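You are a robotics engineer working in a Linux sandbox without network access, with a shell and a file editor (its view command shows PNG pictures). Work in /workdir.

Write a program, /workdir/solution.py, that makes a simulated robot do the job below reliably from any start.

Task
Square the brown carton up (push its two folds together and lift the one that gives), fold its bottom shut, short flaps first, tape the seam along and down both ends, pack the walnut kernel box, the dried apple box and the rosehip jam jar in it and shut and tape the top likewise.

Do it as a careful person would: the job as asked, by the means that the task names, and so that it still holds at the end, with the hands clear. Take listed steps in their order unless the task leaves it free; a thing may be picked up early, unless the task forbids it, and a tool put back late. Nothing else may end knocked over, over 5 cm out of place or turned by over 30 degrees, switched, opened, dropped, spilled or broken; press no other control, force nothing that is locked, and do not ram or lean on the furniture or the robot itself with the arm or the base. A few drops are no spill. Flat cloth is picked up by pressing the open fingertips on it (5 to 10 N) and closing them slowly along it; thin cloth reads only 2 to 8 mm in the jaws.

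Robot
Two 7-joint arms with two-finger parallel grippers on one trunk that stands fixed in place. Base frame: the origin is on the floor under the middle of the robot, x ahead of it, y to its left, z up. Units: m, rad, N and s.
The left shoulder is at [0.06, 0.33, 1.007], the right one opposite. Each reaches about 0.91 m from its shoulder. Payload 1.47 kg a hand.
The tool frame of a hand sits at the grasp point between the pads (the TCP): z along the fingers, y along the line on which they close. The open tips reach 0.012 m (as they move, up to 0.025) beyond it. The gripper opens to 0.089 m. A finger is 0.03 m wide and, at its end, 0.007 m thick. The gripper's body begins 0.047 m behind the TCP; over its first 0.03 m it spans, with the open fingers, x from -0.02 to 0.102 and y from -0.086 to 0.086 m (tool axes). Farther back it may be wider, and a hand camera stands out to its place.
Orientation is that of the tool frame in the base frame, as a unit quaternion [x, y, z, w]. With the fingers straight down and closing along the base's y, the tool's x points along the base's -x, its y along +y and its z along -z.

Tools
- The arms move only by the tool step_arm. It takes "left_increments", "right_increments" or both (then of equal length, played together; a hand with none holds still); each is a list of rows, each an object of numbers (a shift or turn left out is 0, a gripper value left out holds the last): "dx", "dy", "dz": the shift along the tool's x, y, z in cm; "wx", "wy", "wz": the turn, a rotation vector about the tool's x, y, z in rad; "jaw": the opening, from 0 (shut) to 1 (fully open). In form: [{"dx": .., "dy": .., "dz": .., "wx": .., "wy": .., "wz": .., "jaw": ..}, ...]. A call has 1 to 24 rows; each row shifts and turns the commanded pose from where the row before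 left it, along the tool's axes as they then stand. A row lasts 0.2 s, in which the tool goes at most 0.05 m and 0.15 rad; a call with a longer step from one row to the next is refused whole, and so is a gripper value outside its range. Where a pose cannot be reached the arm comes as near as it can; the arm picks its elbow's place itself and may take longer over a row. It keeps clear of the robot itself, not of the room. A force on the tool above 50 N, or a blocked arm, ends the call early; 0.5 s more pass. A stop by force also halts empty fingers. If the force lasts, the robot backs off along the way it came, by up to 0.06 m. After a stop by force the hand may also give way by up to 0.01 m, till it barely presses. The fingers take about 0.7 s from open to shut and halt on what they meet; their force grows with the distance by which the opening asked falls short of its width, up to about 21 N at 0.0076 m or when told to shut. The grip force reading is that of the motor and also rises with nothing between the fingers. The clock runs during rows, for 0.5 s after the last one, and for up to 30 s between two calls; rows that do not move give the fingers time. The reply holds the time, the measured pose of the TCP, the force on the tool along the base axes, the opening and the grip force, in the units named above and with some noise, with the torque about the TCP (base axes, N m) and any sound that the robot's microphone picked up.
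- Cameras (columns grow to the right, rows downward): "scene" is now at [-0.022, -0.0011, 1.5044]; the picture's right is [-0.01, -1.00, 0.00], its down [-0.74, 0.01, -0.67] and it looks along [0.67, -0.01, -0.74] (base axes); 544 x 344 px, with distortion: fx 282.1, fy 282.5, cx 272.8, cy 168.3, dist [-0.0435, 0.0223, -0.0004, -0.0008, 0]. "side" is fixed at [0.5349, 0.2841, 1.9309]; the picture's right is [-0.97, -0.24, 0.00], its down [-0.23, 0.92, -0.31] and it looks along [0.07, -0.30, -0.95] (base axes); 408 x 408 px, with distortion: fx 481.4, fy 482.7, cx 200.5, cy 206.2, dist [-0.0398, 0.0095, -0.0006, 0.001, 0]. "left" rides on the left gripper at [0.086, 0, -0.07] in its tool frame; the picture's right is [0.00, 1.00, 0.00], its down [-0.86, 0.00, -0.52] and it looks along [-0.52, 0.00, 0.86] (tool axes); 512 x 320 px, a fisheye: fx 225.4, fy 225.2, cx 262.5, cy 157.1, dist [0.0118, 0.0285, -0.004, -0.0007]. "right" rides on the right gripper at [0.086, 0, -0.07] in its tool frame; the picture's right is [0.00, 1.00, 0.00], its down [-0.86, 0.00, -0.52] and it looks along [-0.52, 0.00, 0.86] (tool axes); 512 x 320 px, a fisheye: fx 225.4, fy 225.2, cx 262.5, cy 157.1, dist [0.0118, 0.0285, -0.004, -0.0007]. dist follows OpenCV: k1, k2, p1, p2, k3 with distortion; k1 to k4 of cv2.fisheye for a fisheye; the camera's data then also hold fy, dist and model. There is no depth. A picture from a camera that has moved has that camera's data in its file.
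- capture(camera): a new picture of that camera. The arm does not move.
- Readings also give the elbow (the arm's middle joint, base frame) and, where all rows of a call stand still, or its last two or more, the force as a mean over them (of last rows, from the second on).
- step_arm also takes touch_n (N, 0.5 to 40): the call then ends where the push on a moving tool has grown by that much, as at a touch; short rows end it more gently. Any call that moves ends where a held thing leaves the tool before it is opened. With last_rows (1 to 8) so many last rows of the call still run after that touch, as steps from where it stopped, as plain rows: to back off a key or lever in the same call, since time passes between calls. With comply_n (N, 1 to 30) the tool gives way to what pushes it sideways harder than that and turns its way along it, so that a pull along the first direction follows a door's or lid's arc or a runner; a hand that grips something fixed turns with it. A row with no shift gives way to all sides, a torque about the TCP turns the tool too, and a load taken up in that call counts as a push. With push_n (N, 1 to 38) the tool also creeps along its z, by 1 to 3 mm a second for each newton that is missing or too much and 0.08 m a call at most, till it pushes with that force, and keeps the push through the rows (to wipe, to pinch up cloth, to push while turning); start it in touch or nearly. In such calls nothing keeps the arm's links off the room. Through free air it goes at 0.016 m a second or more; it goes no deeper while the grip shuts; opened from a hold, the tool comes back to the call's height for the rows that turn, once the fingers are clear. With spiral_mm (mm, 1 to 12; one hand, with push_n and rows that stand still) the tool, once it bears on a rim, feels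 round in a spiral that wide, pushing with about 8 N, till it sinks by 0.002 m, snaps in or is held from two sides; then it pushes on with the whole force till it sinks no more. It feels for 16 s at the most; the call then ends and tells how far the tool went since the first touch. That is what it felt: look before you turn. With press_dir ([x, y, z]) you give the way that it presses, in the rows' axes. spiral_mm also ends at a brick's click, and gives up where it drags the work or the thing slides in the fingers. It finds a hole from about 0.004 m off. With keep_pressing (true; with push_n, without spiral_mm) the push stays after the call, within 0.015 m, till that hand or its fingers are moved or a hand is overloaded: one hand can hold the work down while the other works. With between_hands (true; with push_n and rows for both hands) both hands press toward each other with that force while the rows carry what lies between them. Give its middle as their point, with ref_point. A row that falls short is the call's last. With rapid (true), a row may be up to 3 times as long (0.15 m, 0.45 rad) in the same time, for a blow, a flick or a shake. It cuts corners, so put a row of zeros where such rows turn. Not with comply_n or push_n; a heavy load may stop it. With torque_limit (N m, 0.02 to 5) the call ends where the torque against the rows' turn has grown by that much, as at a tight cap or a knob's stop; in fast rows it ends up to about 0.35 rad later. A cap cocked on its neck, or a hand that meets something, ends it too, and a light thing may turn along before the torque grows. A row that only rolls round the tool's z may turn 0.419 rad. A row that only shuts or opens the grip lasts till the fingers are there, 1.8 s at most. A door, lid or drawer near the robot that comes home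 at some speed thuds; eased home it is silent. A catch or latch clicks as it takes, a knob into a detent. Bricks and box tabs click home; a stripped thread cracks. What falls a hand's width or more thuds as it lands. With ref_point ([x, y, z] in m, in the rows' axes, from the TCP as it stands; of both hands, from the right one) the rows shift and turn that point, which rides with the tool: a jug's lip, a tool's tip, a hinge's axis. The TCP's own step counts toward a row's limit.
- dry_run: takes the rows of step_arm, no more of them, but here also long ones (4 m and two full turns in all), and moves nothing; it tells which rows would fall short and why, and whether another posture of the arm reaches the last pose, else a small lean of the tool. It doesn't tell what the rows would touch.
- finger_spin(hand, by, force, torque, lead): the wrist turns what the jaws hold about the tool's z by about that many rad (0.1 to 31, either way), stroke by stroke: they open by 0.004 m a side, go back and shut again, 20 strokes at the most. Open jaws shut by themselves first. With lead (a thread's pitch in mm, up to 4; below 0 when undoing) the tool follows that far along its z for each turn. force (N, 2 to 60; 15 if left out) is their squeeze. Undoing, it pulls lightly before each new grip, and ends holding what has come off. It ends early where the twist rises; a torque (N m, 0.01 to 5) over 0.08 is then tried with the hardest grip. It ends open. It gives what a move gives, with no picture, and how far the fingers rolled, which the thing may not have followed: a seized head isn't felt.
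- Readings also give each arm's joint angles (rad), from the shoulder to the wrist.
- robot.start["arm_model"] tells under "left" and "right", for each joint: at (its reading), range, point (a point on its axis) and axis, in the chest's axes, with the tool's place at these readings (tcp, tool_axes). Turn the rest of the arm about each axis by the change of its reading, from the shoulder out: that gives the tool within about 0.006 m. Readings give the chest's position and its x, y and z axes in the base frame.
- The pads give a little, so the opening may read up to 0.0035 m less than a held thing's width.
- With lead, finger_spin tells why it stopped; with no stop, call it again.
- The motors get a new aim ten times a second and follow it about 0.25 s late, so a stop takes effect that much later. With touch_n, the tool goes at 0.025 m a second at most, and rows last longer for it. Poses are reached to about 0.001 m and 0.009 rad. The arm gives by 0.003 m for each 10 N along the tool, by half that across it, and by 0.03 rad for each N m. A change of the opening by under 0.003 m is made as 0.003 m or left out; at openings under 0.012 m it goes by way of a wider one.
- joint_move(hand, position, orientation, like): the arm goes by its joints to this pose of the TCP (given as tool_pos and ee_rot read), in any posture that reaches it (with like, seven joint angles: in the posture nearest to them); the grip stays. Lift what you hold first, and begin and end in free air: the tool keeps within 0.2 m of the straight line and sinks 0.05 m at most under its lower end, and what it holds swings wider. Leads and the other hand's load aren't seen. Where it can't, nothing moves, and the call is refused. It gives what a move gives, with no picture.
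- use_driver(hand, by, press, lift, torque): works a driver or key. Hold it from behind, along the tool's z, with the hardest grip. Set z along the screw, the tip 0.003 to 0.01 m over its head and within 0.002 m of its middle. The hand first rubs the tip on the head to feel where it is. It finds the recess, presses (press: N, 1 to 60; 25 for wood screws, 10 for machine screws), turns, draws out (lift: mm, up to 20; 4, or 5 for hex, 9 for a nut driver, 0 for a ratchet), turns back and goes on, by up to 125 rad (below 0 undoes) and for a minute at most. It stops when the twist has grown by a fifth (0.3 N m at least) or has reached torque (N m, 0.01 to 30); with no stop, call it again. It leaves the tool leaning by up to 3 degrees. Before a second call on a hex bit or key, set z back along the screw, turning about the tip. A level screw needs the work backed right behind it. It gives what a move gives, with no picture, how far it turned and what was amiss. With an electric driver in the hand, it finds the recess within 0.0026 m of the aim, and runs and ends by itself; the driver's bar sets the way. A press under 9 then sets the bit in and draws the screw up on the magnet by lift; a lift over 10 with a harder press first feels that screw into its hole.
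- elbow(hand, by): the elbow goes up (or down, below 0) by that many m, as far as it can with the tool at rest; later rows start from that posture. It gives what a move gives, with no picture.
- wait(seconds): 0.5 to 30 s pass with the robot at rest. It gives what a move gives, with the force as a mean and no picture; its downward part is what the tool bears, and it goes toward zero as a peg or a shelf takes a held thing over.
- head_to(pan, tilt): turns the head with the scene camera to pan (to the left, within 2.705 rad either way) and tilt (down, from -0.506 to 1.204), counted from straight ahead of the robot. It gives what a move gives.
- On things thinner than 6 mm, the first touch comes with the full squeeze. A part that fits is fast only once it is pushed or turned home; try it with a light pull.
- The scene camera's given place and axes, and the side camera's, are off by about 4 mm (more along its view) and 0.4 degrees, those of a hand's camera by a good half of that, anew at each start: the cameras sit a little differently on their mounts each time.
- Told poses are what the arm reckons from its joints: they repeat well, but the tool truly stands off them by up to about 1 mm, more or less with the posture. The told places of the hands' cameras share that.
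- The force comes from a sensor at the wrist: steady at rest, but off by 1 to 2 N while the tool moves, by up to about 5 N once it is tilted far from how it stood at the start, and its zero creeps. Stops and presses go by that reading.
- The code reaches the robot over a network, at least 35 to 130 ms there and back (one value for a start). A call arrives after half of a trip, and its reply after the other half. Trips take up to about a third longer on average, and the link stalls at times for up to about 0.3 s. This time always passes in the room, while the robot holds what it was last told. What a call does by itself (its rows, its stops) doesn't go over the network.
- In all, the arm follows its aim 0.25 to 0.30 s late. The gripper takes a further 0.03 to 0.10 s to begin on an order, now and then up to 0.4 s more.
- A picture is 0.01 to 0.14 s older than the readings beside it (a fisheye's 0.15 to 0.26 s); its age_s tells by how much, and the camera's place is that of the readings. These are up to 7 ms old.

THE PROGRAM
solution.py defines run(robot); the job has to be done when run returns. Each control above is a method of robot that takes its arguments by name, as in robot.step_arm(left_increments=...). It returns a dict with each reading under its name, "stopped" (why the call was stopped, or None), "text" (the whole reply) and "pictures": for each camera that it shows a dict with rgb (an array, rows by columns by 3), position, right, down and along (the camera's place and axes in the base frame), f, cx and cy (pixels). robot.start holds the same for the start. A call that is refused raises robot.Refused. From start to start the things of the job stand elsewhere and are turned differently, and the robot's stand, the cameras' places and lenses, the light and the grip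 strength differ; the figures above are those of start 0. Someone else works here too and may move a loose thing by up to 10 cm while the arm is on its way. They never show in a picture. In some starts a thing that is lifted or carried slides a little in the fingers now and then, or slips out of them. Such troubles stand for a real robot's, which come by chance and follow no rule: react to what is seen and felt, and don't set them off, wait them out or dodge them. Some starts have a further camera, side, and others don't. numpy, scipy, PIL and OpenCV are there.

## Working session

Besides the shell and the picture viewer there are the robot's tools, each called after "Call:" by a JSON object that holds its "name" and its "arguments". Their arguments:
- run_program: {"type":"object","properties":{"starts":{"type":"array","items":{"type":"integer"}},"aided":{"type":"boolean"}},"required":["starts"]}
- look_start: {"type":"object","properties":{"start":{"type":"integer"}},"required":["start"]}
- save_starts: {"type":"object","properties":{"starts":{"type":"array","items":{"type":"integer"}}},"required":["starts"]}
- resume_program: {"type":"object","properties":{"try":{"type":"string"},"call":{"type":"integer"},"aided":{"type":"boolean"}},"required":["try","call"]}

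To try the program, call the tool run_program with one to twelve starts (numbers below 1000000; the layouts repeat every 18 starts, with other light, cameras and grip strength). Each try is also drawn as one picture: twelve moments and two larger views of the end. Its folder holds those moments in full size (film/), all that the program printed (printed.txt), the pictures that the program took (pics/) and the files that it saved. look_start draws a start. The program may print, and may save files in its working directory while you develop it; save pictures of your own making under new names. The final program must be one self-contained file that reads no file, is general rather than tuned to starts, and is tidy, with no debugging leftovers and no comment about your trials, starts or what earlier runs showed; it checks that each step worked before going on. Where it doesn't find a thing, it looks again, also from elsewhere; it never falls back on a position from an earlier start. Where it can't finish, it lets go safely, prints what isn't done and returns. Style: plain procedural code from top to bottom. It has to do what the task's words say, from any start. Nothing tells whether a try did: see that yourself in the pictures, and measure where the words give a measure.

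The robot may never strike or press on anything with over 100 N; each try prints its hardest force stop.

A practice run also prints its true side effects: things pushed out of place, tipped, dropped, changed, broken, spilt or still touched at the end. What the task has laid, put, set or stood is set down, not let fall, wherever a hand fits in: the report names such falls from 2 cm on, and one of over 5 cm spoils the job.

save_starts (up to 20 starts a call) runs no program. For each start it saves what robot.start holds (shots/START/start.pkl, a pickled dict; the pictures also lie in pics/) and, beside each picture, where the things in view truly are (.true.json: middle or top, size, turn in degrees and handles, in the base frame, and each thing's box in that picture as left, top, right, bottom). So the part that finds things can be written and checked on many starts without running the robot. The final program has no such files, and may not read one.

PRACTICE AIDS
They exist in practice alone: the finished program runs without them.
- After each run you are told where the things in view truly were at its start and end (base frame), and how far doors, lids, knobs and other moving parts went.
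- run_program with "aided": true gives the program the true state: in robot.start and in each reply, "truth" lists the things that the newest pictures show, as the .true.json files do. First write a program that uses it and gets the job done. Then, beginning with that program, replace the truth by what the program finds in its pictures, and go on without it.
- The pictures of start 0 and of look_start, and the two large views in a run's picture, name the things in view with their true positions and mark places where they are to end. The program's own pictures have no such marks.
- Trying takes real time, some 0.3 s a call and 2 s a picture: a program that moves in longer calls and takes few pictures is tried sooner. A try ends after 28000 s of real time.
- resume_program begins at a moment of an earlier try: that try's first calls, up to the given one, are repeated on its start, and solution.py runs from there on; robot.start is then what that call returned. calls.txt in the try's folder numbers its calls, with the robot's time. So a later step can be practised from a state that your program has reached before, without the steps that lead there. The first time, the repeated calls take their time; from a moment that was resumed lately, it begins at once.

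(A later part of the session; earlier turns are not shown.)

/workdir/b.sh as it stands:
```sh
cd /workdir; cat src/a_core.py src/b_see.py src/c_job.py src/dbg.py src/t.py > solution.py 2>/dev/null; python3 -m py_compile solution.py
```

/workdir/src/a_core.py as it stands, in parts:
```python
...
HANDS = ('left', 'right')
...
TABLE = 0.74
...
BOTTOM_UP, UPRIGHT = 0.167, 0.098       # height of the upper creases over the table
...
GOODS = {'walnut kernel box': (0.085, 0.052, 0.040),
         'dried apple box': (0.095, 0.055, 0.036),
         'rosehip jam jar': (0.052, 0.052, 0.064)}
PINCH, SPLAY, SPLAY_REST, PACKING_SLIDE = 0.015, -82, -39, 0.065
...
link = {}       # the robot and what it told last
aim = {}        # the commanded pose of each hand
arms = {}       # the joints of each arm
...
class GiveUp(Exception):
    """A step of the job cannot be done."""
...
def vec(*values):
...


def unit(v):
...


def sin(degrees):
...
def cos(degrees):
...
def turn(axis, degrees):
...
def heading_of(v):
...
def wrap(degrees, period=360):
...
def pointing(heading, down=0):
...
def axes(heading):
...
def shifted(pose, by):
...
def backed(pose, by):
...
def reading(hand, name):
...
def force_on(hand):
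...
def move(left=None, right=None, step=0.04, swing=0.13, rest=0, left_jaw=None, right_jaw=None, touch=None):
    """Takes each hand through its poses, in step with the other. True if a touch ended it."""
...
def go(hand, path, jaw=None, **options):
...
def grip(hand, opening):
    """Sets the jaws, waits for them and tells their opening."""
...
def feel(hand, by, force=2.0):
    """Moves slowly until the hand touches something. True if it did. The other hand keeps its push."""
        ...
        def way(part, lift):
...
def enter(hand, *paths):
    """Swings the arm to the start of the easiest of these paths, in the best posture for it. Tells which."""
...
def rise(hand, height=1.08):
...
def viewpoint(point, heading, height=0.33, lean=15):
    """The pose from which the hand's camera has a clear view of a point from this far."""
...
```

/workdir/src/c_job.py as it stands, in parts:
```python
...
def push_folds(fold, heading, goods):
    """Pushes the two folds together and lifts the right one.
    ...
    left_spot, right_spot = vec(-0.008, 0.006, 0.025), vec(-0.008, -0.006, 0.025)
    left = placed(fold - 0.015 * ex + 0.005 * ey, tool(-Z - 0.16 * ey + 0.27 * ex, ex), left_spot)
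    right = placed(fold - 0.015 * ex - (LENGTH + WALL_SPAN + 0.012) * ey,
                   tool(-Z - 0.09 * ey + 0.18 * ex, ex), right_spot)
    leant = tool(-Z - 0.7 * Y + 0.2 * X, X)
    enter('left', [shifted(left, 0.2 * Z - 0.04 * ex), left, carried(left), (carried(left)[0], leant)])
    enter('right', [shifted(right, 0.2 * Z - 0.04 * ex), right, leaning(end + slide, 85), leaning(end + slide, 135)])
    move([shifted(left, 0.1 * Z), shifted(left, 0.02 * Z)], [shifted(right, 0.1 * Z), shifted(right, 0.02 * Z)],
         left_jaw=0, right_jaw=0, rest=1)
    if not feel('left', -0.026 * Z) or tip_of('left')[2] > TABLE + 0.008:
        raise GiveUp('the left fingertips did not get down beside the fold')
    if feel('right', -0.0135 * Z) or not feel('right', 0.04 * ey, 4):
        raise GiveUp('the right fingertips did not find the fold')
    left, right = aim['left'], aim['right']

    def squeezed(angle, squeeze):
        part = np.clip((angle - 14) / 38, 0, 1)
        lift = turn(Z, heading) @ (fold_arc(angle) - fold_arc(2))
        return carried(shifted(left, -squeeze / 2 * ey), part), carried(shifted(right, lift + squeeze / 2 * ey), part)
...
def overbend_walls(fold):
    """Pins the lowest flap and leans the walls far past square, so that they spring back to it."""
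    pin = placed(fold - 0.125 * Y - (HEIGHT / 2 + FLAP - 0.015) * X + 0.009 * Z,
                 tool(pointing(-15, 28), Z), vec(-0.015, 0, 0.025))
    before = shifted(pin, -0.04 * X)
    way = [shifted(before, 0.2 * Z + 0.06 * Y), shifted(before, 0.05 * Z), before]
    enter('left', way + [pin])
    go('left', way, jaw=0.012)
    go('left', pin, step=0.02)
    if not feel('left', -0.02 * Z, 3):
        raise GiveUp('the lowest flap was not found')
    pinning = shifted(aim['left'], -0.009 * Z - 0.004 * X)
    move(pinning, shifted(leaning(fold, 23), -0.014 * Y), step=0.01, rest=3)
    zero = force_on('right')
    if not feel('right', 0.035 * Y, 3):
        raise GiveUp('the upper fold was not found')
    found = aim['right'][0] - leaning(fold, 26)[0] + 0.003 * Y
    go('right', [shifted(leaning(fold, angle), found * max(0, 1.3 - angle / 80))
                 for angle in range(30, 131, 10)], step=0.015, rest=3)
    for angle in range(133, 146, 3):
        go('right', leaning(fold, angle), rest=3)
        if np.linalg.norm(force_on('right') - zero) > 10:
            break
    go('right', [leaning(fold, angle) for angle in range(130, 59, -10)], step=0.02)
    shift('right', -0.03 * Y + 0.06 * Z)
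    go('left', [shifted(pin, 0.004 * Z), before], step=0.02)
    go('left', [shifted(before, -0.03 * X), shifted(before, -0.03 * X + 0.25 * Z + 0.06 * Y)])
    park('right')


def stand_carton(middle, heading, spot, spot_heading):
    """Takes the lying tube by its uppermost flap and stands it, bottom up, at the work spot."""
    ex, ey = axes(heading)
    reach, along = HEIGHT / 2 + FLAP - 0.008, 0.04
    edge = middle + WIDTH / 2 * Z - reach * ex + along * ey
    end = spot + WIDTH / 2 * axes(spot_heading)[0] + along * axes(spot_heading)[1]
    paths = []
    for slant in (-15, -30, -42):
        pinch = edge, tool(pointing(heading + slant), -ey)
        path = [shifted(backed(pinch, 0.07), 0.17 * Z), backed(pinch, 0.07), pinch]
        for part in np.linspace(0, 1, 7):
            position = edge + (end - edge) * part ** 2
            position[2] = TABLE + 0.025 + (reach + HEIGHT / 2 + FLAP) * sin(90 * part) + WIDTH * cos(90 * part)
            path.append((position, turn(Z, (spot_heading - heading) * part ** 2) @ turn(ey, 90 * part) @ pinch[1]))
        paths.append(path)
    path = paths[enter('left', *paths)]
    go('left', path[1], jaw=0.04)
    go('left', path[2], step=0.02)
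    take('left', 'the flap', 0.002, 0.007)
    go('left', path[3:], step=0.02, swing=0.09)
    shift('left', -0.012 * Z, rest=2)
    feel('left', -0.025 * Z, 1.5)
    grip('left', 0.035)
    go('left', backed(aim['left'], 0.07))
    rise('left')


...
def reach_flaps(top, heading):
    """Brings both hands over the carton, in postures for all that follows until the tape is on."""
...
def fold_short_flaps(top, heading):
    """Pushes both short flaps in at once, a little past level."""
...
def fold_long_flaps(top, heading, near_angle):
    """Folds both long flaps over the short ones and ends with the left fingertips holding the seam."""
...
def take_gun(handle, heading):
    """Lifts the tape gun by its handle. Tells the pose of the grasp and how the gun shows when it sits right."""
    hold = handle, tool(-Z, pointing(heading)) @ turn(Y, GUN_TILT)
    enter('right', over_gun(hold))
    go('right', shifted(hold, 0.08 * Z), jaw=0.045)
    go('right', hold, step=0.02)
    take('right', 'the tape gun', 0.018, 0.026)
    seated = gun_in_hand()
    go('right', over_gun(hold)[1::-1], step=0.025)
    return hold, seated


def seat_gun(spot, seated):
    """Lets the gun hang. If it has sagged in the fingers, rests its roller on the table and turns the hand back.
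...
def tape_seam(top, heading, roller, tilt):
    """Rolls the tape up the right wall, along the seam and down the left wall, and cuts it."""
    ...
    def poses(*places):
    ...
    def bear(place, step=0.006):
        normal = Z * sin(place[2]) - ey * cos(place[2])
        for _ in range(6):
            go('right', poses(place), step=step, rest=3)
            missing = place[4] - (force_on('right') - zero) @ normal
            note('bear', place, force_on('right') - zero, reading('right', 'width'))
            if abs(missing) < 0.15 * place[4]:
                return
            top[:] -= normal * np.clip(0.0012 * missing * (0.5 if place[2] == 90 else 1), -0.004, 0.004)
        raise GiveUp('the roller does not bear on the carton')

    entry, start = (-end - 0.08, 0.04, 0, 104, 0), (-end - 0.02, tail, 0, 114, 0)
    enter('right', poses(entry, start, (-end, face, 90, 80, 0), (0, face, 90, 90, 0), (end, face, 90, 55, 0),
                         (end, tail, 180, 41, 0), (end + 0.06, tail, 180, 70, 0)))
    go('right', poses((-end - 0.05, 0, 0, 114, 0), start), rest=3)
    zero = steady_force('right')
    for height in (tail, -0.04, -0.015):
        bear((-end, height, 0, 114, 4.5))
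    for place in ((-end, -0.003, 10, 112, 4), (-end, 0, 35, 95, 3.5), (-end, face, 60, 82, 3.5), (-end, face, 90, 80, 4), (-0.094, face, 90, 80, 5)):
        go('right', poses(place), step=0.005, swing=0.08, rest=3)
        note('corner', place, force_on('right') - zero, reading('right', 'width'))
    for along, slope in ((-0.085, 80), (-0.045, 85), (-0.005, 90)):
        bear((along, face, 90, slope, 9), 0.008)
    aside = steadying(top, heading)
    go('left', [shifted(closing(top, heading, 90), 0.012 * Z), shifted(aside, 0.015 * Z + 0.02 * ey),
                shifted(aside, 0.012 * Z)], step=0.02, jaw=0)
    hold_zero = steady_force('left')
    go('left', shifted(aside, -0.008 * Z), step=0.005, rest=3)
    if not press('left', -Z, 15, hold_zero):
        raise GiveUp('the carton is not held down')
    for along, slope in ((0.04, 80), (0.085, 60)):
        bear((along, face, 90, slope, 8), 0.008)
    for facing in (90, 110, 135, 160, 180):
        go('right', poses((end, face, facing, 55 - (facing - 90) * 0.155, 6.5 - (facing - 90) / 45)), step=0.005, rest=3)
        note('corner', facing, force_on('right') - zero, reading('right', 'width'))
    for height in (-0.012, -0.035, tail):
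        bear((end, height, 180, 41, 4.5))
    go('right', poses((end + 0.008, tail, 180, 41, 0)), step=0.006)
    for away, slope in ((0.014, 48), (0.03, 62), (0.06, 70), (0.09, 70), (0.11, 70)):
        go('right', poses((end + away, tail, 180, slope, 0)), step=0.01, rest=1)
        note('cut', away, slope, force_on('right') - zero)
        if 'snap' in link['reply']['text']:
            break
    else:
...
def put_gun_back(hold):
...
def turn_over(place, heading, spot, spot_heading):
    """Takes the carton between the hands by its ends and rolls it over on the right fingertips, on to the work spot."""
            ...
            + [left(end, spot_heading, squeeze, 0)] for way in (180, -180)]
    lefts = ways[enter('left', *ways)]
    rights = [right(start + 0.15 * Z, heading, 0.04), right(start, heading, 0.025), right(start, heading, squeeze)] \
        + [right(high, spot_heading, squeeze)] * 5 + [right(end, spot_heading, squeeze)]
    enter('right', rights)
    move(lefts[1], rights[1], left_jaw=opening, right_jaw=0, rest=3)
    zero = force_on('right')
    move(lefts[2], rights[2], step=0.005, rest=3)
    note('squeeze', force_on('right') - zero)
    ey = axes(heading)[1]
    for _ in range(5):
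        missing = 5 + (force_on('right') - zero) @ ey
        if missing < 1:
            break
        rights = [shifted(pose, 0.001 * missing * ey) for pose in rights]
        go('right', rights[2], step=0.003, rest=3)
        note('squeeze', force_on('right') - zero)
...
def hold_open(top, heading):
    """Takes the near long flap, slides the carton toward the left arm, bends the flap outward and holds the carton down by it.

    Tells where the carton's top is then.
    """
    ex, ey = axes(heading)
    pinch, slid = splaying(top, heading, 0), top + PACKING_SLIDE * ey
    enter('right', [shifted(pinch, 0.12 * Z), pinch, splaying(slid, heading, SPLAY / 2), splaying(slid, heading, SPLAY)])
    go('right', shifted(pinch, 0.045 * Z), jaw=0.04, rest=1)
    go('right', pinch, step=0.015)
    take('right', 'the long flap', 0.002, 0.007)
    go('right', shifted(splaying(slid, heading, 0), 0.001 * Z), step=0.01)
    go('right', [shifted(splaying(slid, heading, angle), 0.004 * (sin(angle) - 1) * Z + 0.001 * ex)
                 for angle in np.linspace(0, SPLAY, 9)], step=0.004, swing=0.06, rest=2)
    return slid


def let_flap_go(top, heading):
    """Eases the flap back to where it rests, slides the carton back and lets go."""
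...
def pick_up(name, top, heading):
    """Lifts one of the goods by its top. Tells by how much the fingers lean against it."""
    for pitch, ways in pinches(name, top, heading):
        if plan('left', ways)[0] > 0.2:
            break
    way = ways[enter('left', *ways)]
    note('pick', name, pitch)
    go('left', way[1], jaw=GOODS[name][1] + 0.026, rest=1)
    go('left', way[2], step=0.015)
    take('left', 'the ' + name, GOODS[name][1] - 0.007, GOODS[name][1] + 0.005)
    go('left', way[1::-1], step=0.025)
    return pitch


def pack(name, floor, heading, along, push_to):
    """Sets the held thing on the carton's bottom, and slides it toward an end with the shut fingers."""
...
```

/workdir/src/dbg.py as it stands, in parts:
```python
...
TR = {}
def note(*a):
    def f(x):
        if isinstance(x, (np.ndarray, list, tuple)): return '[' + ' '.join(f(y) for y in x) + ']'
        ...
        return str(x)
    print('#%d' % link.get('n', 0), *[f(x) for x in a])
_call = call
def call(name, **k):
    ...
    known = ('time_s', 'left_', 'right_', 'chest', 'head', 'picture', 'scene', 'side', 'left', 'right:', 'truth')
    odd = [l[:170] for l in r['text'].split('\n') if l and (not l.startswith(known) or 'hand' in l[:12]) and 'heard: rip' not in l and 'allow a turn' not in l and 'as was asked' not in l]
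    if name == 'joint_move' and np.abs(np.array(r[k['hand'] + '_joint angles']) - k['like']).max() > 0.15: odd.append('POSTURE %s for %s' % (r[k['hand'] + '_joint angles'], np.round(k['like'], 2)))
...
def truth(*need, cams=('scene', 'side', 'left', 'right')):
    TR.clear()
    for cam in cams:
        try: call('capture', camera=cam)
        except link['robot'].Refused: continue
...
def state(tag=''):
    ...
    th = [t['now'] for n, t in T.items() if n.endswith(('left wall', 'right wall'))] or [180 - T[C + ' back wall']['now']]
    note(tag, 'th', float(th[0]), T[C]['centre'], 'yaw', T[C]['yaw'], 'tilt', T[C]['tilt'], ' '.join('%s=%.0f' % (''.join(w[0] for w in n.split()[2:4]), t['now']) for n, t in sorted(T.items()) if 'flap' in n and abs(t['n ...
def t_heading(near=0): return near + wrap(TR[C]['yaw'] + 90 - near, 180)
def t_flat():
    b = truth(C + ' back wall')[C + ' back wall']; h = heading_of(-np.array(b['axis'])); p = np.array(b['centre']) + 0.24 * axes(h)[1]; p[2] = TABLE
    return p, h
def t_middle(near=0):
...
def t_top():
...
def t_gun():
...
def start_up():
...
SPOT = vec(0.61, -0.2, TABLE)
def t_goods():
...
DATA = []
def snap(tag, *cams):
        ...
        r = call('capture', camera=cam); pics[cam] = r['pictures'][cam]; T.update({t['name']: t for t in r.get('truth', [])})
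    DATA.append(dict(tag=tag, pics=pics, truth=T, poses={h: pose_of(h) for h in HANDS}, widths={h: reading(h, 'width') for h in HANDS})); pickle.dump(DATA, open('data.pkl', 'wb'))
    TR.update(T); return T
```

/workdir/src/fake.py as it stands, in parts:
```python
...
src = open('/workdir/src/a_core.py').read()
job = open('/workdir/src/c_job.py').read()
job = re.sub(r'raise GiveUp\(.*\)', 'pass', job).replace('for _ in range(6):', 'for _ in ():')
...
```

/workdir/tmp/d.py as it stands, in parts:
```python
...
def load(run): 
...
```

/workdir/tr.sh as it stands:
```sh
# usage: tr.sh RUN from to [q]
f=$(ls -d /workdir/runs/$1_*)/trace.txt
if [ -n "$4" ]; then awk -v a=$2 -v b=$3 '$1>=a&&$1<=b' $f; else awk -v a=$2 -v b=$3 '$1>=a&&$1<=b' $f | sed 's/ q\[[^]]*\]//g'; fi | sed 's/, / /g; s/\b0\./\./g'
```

View /workdir/tmp/a.png

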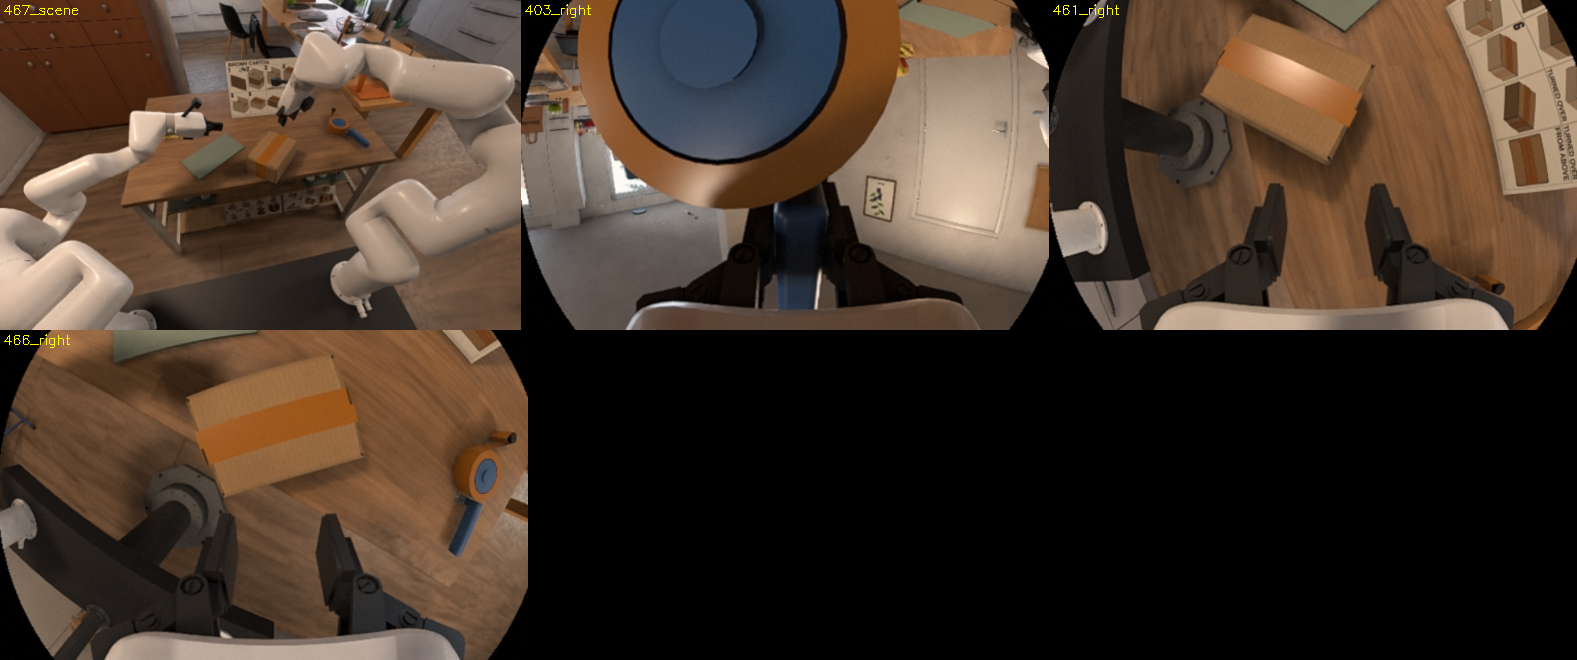

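```bash
cd /workdir && python3 -c "
import sys; sys.path.insert(0,'tmp')
from d import *
D=load('059')[8]
for k,v in D[0]['truth'].items(): print(k, {a:b for a,b in v.items() if a not in('name',)})
"
```

```text
brown carton {'centre': [0.653, -0.148, 0.79], 'size': [0.2, 0.096, 0.004], 'yaw': -43.0, 'tilt': 90, 'foot_top_z': [0.742, 0.838]}
dried apple box {'centre': [0.65, -0.26, 0.765], 'size': [0.095, 0.055, 0.036], 'yaw': -132.0, 'tilt': 0, 'foot_top_z': [0.747, 0.783]}
blue tape gun {'centre': [0.735, -0.633, 0.769], 'size': [0.307, 0.125, 0.058], 'yaw': 18.0, 'tilt': 0, 'foot_top_z': [0.74, 0.798], 'handles': [[0.651, -0.678, 0.769]]}
brown carton left top flap {'centre': [0.558, -0.157, 0.834], 'handles': [[0.579, -0.174, 0.834]], 'moves': 'turns', 'axis': [0.65, 0.76, 0.0], 'pivot': [0.531, -0.133, 0.834], 'now': 90.0, 'shut_open': [90.0, 0.0]}
brown carton front top flap {'centre': [0.628, -0.174, 0.838], 'handles': [[0.61, -0.194, 0.838]], 'moves': 'turns', 'axis': [0.73, -0.68, 0.0], 'pivot': [0.653, -0.148, 0.838], 'now': 90.3, 'shut_open': [90.0, 0.0]}
produce board {'centre': [0.712, 0.064, 0.744], 'size': [0.15, 0.28, 0.009], 'yaw': 35.0, 'tilt': 0, 'foot_top_z': [0.74, 0.749]}
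brown carton left wall {'centre': [0.531, -0.133, 0.79], 'moves': 'turns', 'axis': [0.0, 0.0, -1.0], 'pivot': [0.487, -0.188, 0.79], 'now': 87.9, 'shut_open': [90.0, 0.0]}
brown carton back top flap {'centre': [0.583, -0.231, 0.838], 'handles': [[0.602, -0.211, 0.838]], 'moves': 'turns', 'axis': [-0.73, 0.68, 0.0], 'pivot': [0.559, -0.257, 0.838], 'now': 90.0, 'shut_open': [90.0, 0.0]}
brown carton right top flap {'centre': [0.653, -0.248, 0.834], 'handles': [[0.633, -0.231, 0.834]], 'moves': 'turns', 'axis': [-0.65, -0.76, 0.0], 'pivot': [0.68, -0.272, 0.834], 'now': 90.0, 'shut_open': [90.0, 0.0]}
brown carton back wall {'centre': [0.559, -0.257, 0.79], 'moves': 'turns', 'axis': [0.0, 0.0, -1.0], 'pivot': [0.633, -0.323, 0.79], 'now': 92.1, 'shut_open': [90.0, 0.0]}
brown carton right wall {'centre': [0.68, -0.272, 0.79], 'moves': 'turns', 'axis': [0.0, 0.0, -1.0], 'pivot': [0.725, -0.217, 0.79], 'now': 87.9, 'shut_open': [90.0, 0.0]}
```

```bash
cd /workdir && python3 - <<'E'
import re
p='src/c_job.py'; s=open(p).read()
# far corner: roll clear of the edge before going down
old=s[s.index("    for facing in (90, 110, 135, 160, 180):"):s.index("    for height in (-0.012, -0.035, tail):")]
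new='''    go('right', poses((end, face, 90, 55, 6.5), (end + 0.004, face, 125, 50, 4), (end + 0.006, face, 160, 44, 2),
                      (end + 0.006, -0.004, 180, 41, 0), (end + 0.005, -0.012, 180, 41, 0)), step=0.005, rest=2)
    note('corner', force_on('right') - zero, reading('right', 'width'))
'''
s=s.replace(old,new)
old=s[s.index("    for place in ((-end, -0.003, 10, 112, 4)"):s.index("    for along, slope in ((-0.085, 80)")]
new='''    go('right', poses((-end, -0.003, 10, 112, 4), (-end, 0, 35, 95, 3.5), (-end, face, 60, 82, 3.5),
                      (-end, face, 90, 80, 4), (-0.094, face, 90, 80, 5)), step=0.003, swing=0.06, rest=2)
    note('corner', force_on('right') - zero, reading('right', 'width'))
'''
s=s.replace(old,new)
s=s.replace("""         left_jaw=0, right_jaw=0, rest=1)
    if not feel('left', -0.026 * Z)""","""         left_jaw=0, right_jaw=0, rest=1)
    hook('folds', fold, heading)
    if not feel('left', -0.026 * Z)""")
s=s.replace("""    go('right', shifted(hold, 0.08 * Z), jaw=0.045)
""","""    go('right', shifted(hold, 0.08 * Z), jaw=0.045)
    hook('gun', handle, heading)
""")
s=s.replace("""    go('left', way[1], jaw=GOODS[name][1] + 0.026, rest=1)
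""","""    go('left', way[1], jaw=GOODS[name][1] + 0.026, rest=1)
    hook(name, top, heading)
""")
s=s.replace("""    go('left', path[1], jaw=0.04)
""","""    go('left', path[1], jaw=0.04)
    hook('tube', middle, heading)
""")
s=s.replace("""    go('right', shifted(pinch, 0.045 * Z), jaw=0.04, rest=1)
""","""    go('right', shifted(pinch, 0.045 * Z), jaw=0.04, rest=1)
    hook('splay', top, heading)
""")
s=s.replace("""    zero = force_on('right')
    move(lefts[2], rights[2], step=0.005, rest=3)""","""    hook('ends', place, heading)
    zero = force_on('right')
    move(lefts[2], rights[2], step=0.005, rest=3)""")
s+='''

def bring_nearer(name, top, spot):
    """Sets the held thing, picked up at top, down at a nearer spot."""
    held = shifted(aim['left'], -0.2 * Z + 0.03 * unit(top - arms['left']['points'][1]))
    swing = turn(Z, heading_of(spot - arms['left']['points'][1]) - heading_of(top - arms['left']['points'][1]))
    down = spot + swing @ (held[0] - top), swing @ held[1]
    go('left', [shifted(down, 0.12 * Z), shifted(down, 0.012 * Z)], step=0.025, rest=2)
    if not feel('left', -0.035 * Z, 2.5):
        raise GiveUp('the %s did not come to rest' % name)
    grip('left', GOODS[name][1] + 0.026)
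    go('left', [backed(aim['left'], 0.04), shifted(backed(aim['left'], 0.04), 0.15 * Z)])
'''
open(p,'w').write(s)
p='src/dbg.py'; s=open(p).read()
s=s.replace("""    b = truth(C + ' back wall')[C + ' back wall']; h = heading_of(-np.array(b['axis'])); p = np.array(b['centre']) + 0.24 * axes(h)[1]; p[2] = TABLE
    return p, h""","""    T = truth(C); h = wrap(T[C]['yaw'] + 90, 180); p = np.array(T[C]['centre']) + FOLD_OFF * axes(h)[1]; p[2] = TABLE
    return p, h
FOLD_OFF = 0.1""")
s=s.replace("""    DATA.append(dict(tag=tag, pics=pics,""","""    DATA.append(dict(tag=tag, n=link['n'], pics=pics,""")
s=s.replace("""    for cam in cams:
        r = call('capture', camera=cam); pics[cam]""","""    hands = [c for c in cams if c in HANDS]
    if hands: move(**{h: aim[h] for h in hands}, rest=1)
    for cam in cams:
        r = call('capture', camera=cam); pics[cam]""")
s+='''class Moved(Exception): pass
def hook(tag, p, h):
    cams = dict(folds=('left', 'right'), gun=('right',), tube=('left',), splay=('right',), ends=('left', 'right')).get(tag, ('left',))
    snap('near ' + tag, *cams)
    if tag in GOODS: q = np.array(TR[tag]['centre'])
    elif tag == 'gun': q = t_gun()[0]
    elif tag == 'folds': q = t_flat()[0]
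    else: q = t_middle()[0]
    if np.linalg.norm((q - p)[:2]) > 0.006: note('MOVED', tag, p, q); raise Moved()
'''
open(p,'w').write(s)
E
python3 -c "
import sys; sys.path.insert(0,'tmp')
from d import *
D=load('050')
for s,v in D.items():
    T={}
    for x in v: T.update(x['truth'])
    c=T['brown carton']; b=T.get('brown carton back wall')
    if b:
        h=np.degrees(np.arctan2(-b['axis'][1],-b['axis'][0])); ey=np.array([-np.sin(np.radians(h)),np.cos(np.radians(h)),0]); ex=np.array([ey[1],-ey[0],0])
        d=np.array(b['centre'])+.24*ey-c['centre']; print(s,round(h,1),c['yaw'],round(d@ex,4),round(d@ey,4))
"
```

```text
0 -0.0 -90.0 0.0 0.1
19 23.0 -67.0 -0.0006 0.1002
21 11.5 -78.0 0.0 0.1002
22 5.8 -84.0 -0.0 0.1003
25 5.1 -85.0 0.0005 0.1004
27 -7.5 -97.0 0.0001 0.1008
31 18.6 -72.0 -0.0004 0.1009Traceback (most recent call last):
  File "<string>", line 8, in <module>
    c=T['brown carton']; b=T.get('brown carton back wall')
      ~^^^^^^^^^^^^^^^^
KeyError: 'brown carton'
```

```bash
cd /workdir && cat > src/t.py <<'E'
def again(f):
    for _ in range(3):
        try: return f()
        except Moved:
            for hand in HANDS: rise(hand, 1.0)
    raise GiveUp('moved too often')
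def shut_and_tape(which):
    near = 0 if which == 'bottom' else SPLAY_REST
    def top_now():
        top, h = t_top(); top[2] = TABLE + (BOTTOM_UP if which == 'bottom' else UPRIGHT); return top, h
    top, h = top_now()
    reach_flaps(top, h); snap(which + ' open', 'scene', 'left', 'right')
    fold_short_flaps(*top_now()); snap(which + ' short', 'scene', 'left', 'right')
    fold_long_flaps(*top_now(), near); snap(which + ' long', 'scene', 'left', 'right')
    top, h = top_now()
    def gun():
        handle, gh = t_gun()
        enter('right', [viewpoint(handle + 0.05 * pointing(gh), -30, 0.33, 15)]); snap(which + ' gun', 'right')
        return take_gun(*t_gun())
    hold, seated = again(gun)
    roller, tilt = seat_gun(vec(0.66, -0.52, TABLE), seated)
    snap(which + ' held', 'scene', 'left')
    tape_seam(*top_now(), roller, tilt)
    put_gun_back(hold)
    enter('right', [viewpoint(top - 0.04 * axes(h)[1], 30, 0.27, 15)]); snap(which + ' taped', 'scene', 'right', 'left')
@guarded
def run(robot):
    start_up(); snap('parked', 'scene')
    goods = t_goods(); home = goods['walnut kernel box'][0] if 'walnut kernel box' in goods else None
    def square():
        fold, h = t_flat()
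        enter('right', [viewpoint(fold - 0.17 * axes(h)[1], 0, 0.36, 15)]); snap('flat', 'right')
        return push_folds(*t_flat(), [g[0] for g in goods.values()])
    fold = again(square)
    overbend_walls(fold); snap('tube', 'scene', 'left')
    again(lambda: stand_carton(*t_middle(), SPOT, 54)); snap('stood', 'scene', 'left')
    shut_and_tape('bottom')
    def over():
        c, h = t_middle(45); turn_over(vec(c[0], c[1], TABLE), h, SPOT, 54)
    again(over); snap('turned', 'scene', 'left', 'right')
    def opening():
        top, h = t_top(); top[2] = TABLE + UPRIGHT
        return hold_open(top, h), h
    top, h = again(opening)
    floor = vec(top[0], top[1], TABLE + 0.006)
    for name, along, push_to in (('walnut kernel box', 0.01, 0.036), ('dried apple box', -0.018, -0.033), ('rosehip jam jar', 0, None)):
        def pick():
            g = truth(name)[name]; c = np.array(g['centre'])
            enter('left', [viewpoint(c, heading_of(c - arms['left']['points'][1]), 0.33, 25)]); snap('view ' + name, 'scene', 'left')
            g = truth(name)[name]; c = np.array(g['centre']) + GOODS[name][2] / 2 * Z
            return pick_up(name, c, g['yaw']), c
        pitch, c = again(pick)
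        if pitch > 15:
            bring_nearer(name, c, vec(home[0], home[1], c[2])); pitch, c = again(pick)
        snap('held ' + name, 'left')
        pack(name, floor, h, along, push_to); snap('packed ' + name, 'left')
    note('inside', *[x for k, t in truth(*GOODS, cams=('left', 'scene')).items() if k in GOODS for x in (np.array(axes(h)) @ (t['centre'] - floor), t['tilt'])])
    let_flap_go(top, h); snap('packed', 'scene', 'left', 'right')
    shut_and_tape('top')
    note('DONE')
E
python3 - <<'E'
p='/workdir/src/c_job.py'; s=open(p).read()
s=s.replace("            note('bear', place, force_on('right') - zero, reading('right', 'width'))\n","            quiet('bear', place, force_on('right') - zero, reading('right', 'width'))\n")
for t in ("'corner'","'cut'","'squeeze'","'in'","'seat'"): s=s.replace("note(%s"%t,"quiet(%s"%t)
open(p,'w').write(s)
p='/workdir/src/dbg.py'; s=open(p).read()
s=s.replace("""def note(*a):
""","""def quiet(*a): note(*a, file=open('trace.txt', 'a'))
def note(*a, file=None):
""").replace("""*[f(x) for x in a])
""","""*[f(x) for x in a], file=file)
""")
s=s.replace("""    note(tag, 'th',""","""    (note if tag else quiet)(tag, 'th',""")
s=s.replace("and 'heard: rip' not in l","and 'heard: rip' not in l and 'heard: snap' not in l")
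open(p,'w').write(s)
E
sed -i 's/\$1>=a&&\$1<=b/{n=$1; sub("#","",n)} n+0>=a\&\&n+0<=b/g' tr.sh; cat tr.sh; sh b.sh
```

```text
# usage: tr.sh RUN from to [q]
f=$(ls -d /workdir/runs/$1_*)/trace.txt
if [ -n "$4" ]; then awk -v a=$2 -v b=$3 '{n=$1; sub("#","",n)} n+0>=a&&n+0<=b' $f; else awk -v a=$2 -v b=$3 '{n=$1; sub("#","",n)} n+0>=a&&n+0<=b' $f | sed 's/ q\[[^]]*\]//g'; fi | sed 's/, / /g; s/\b0\./\./g'
```

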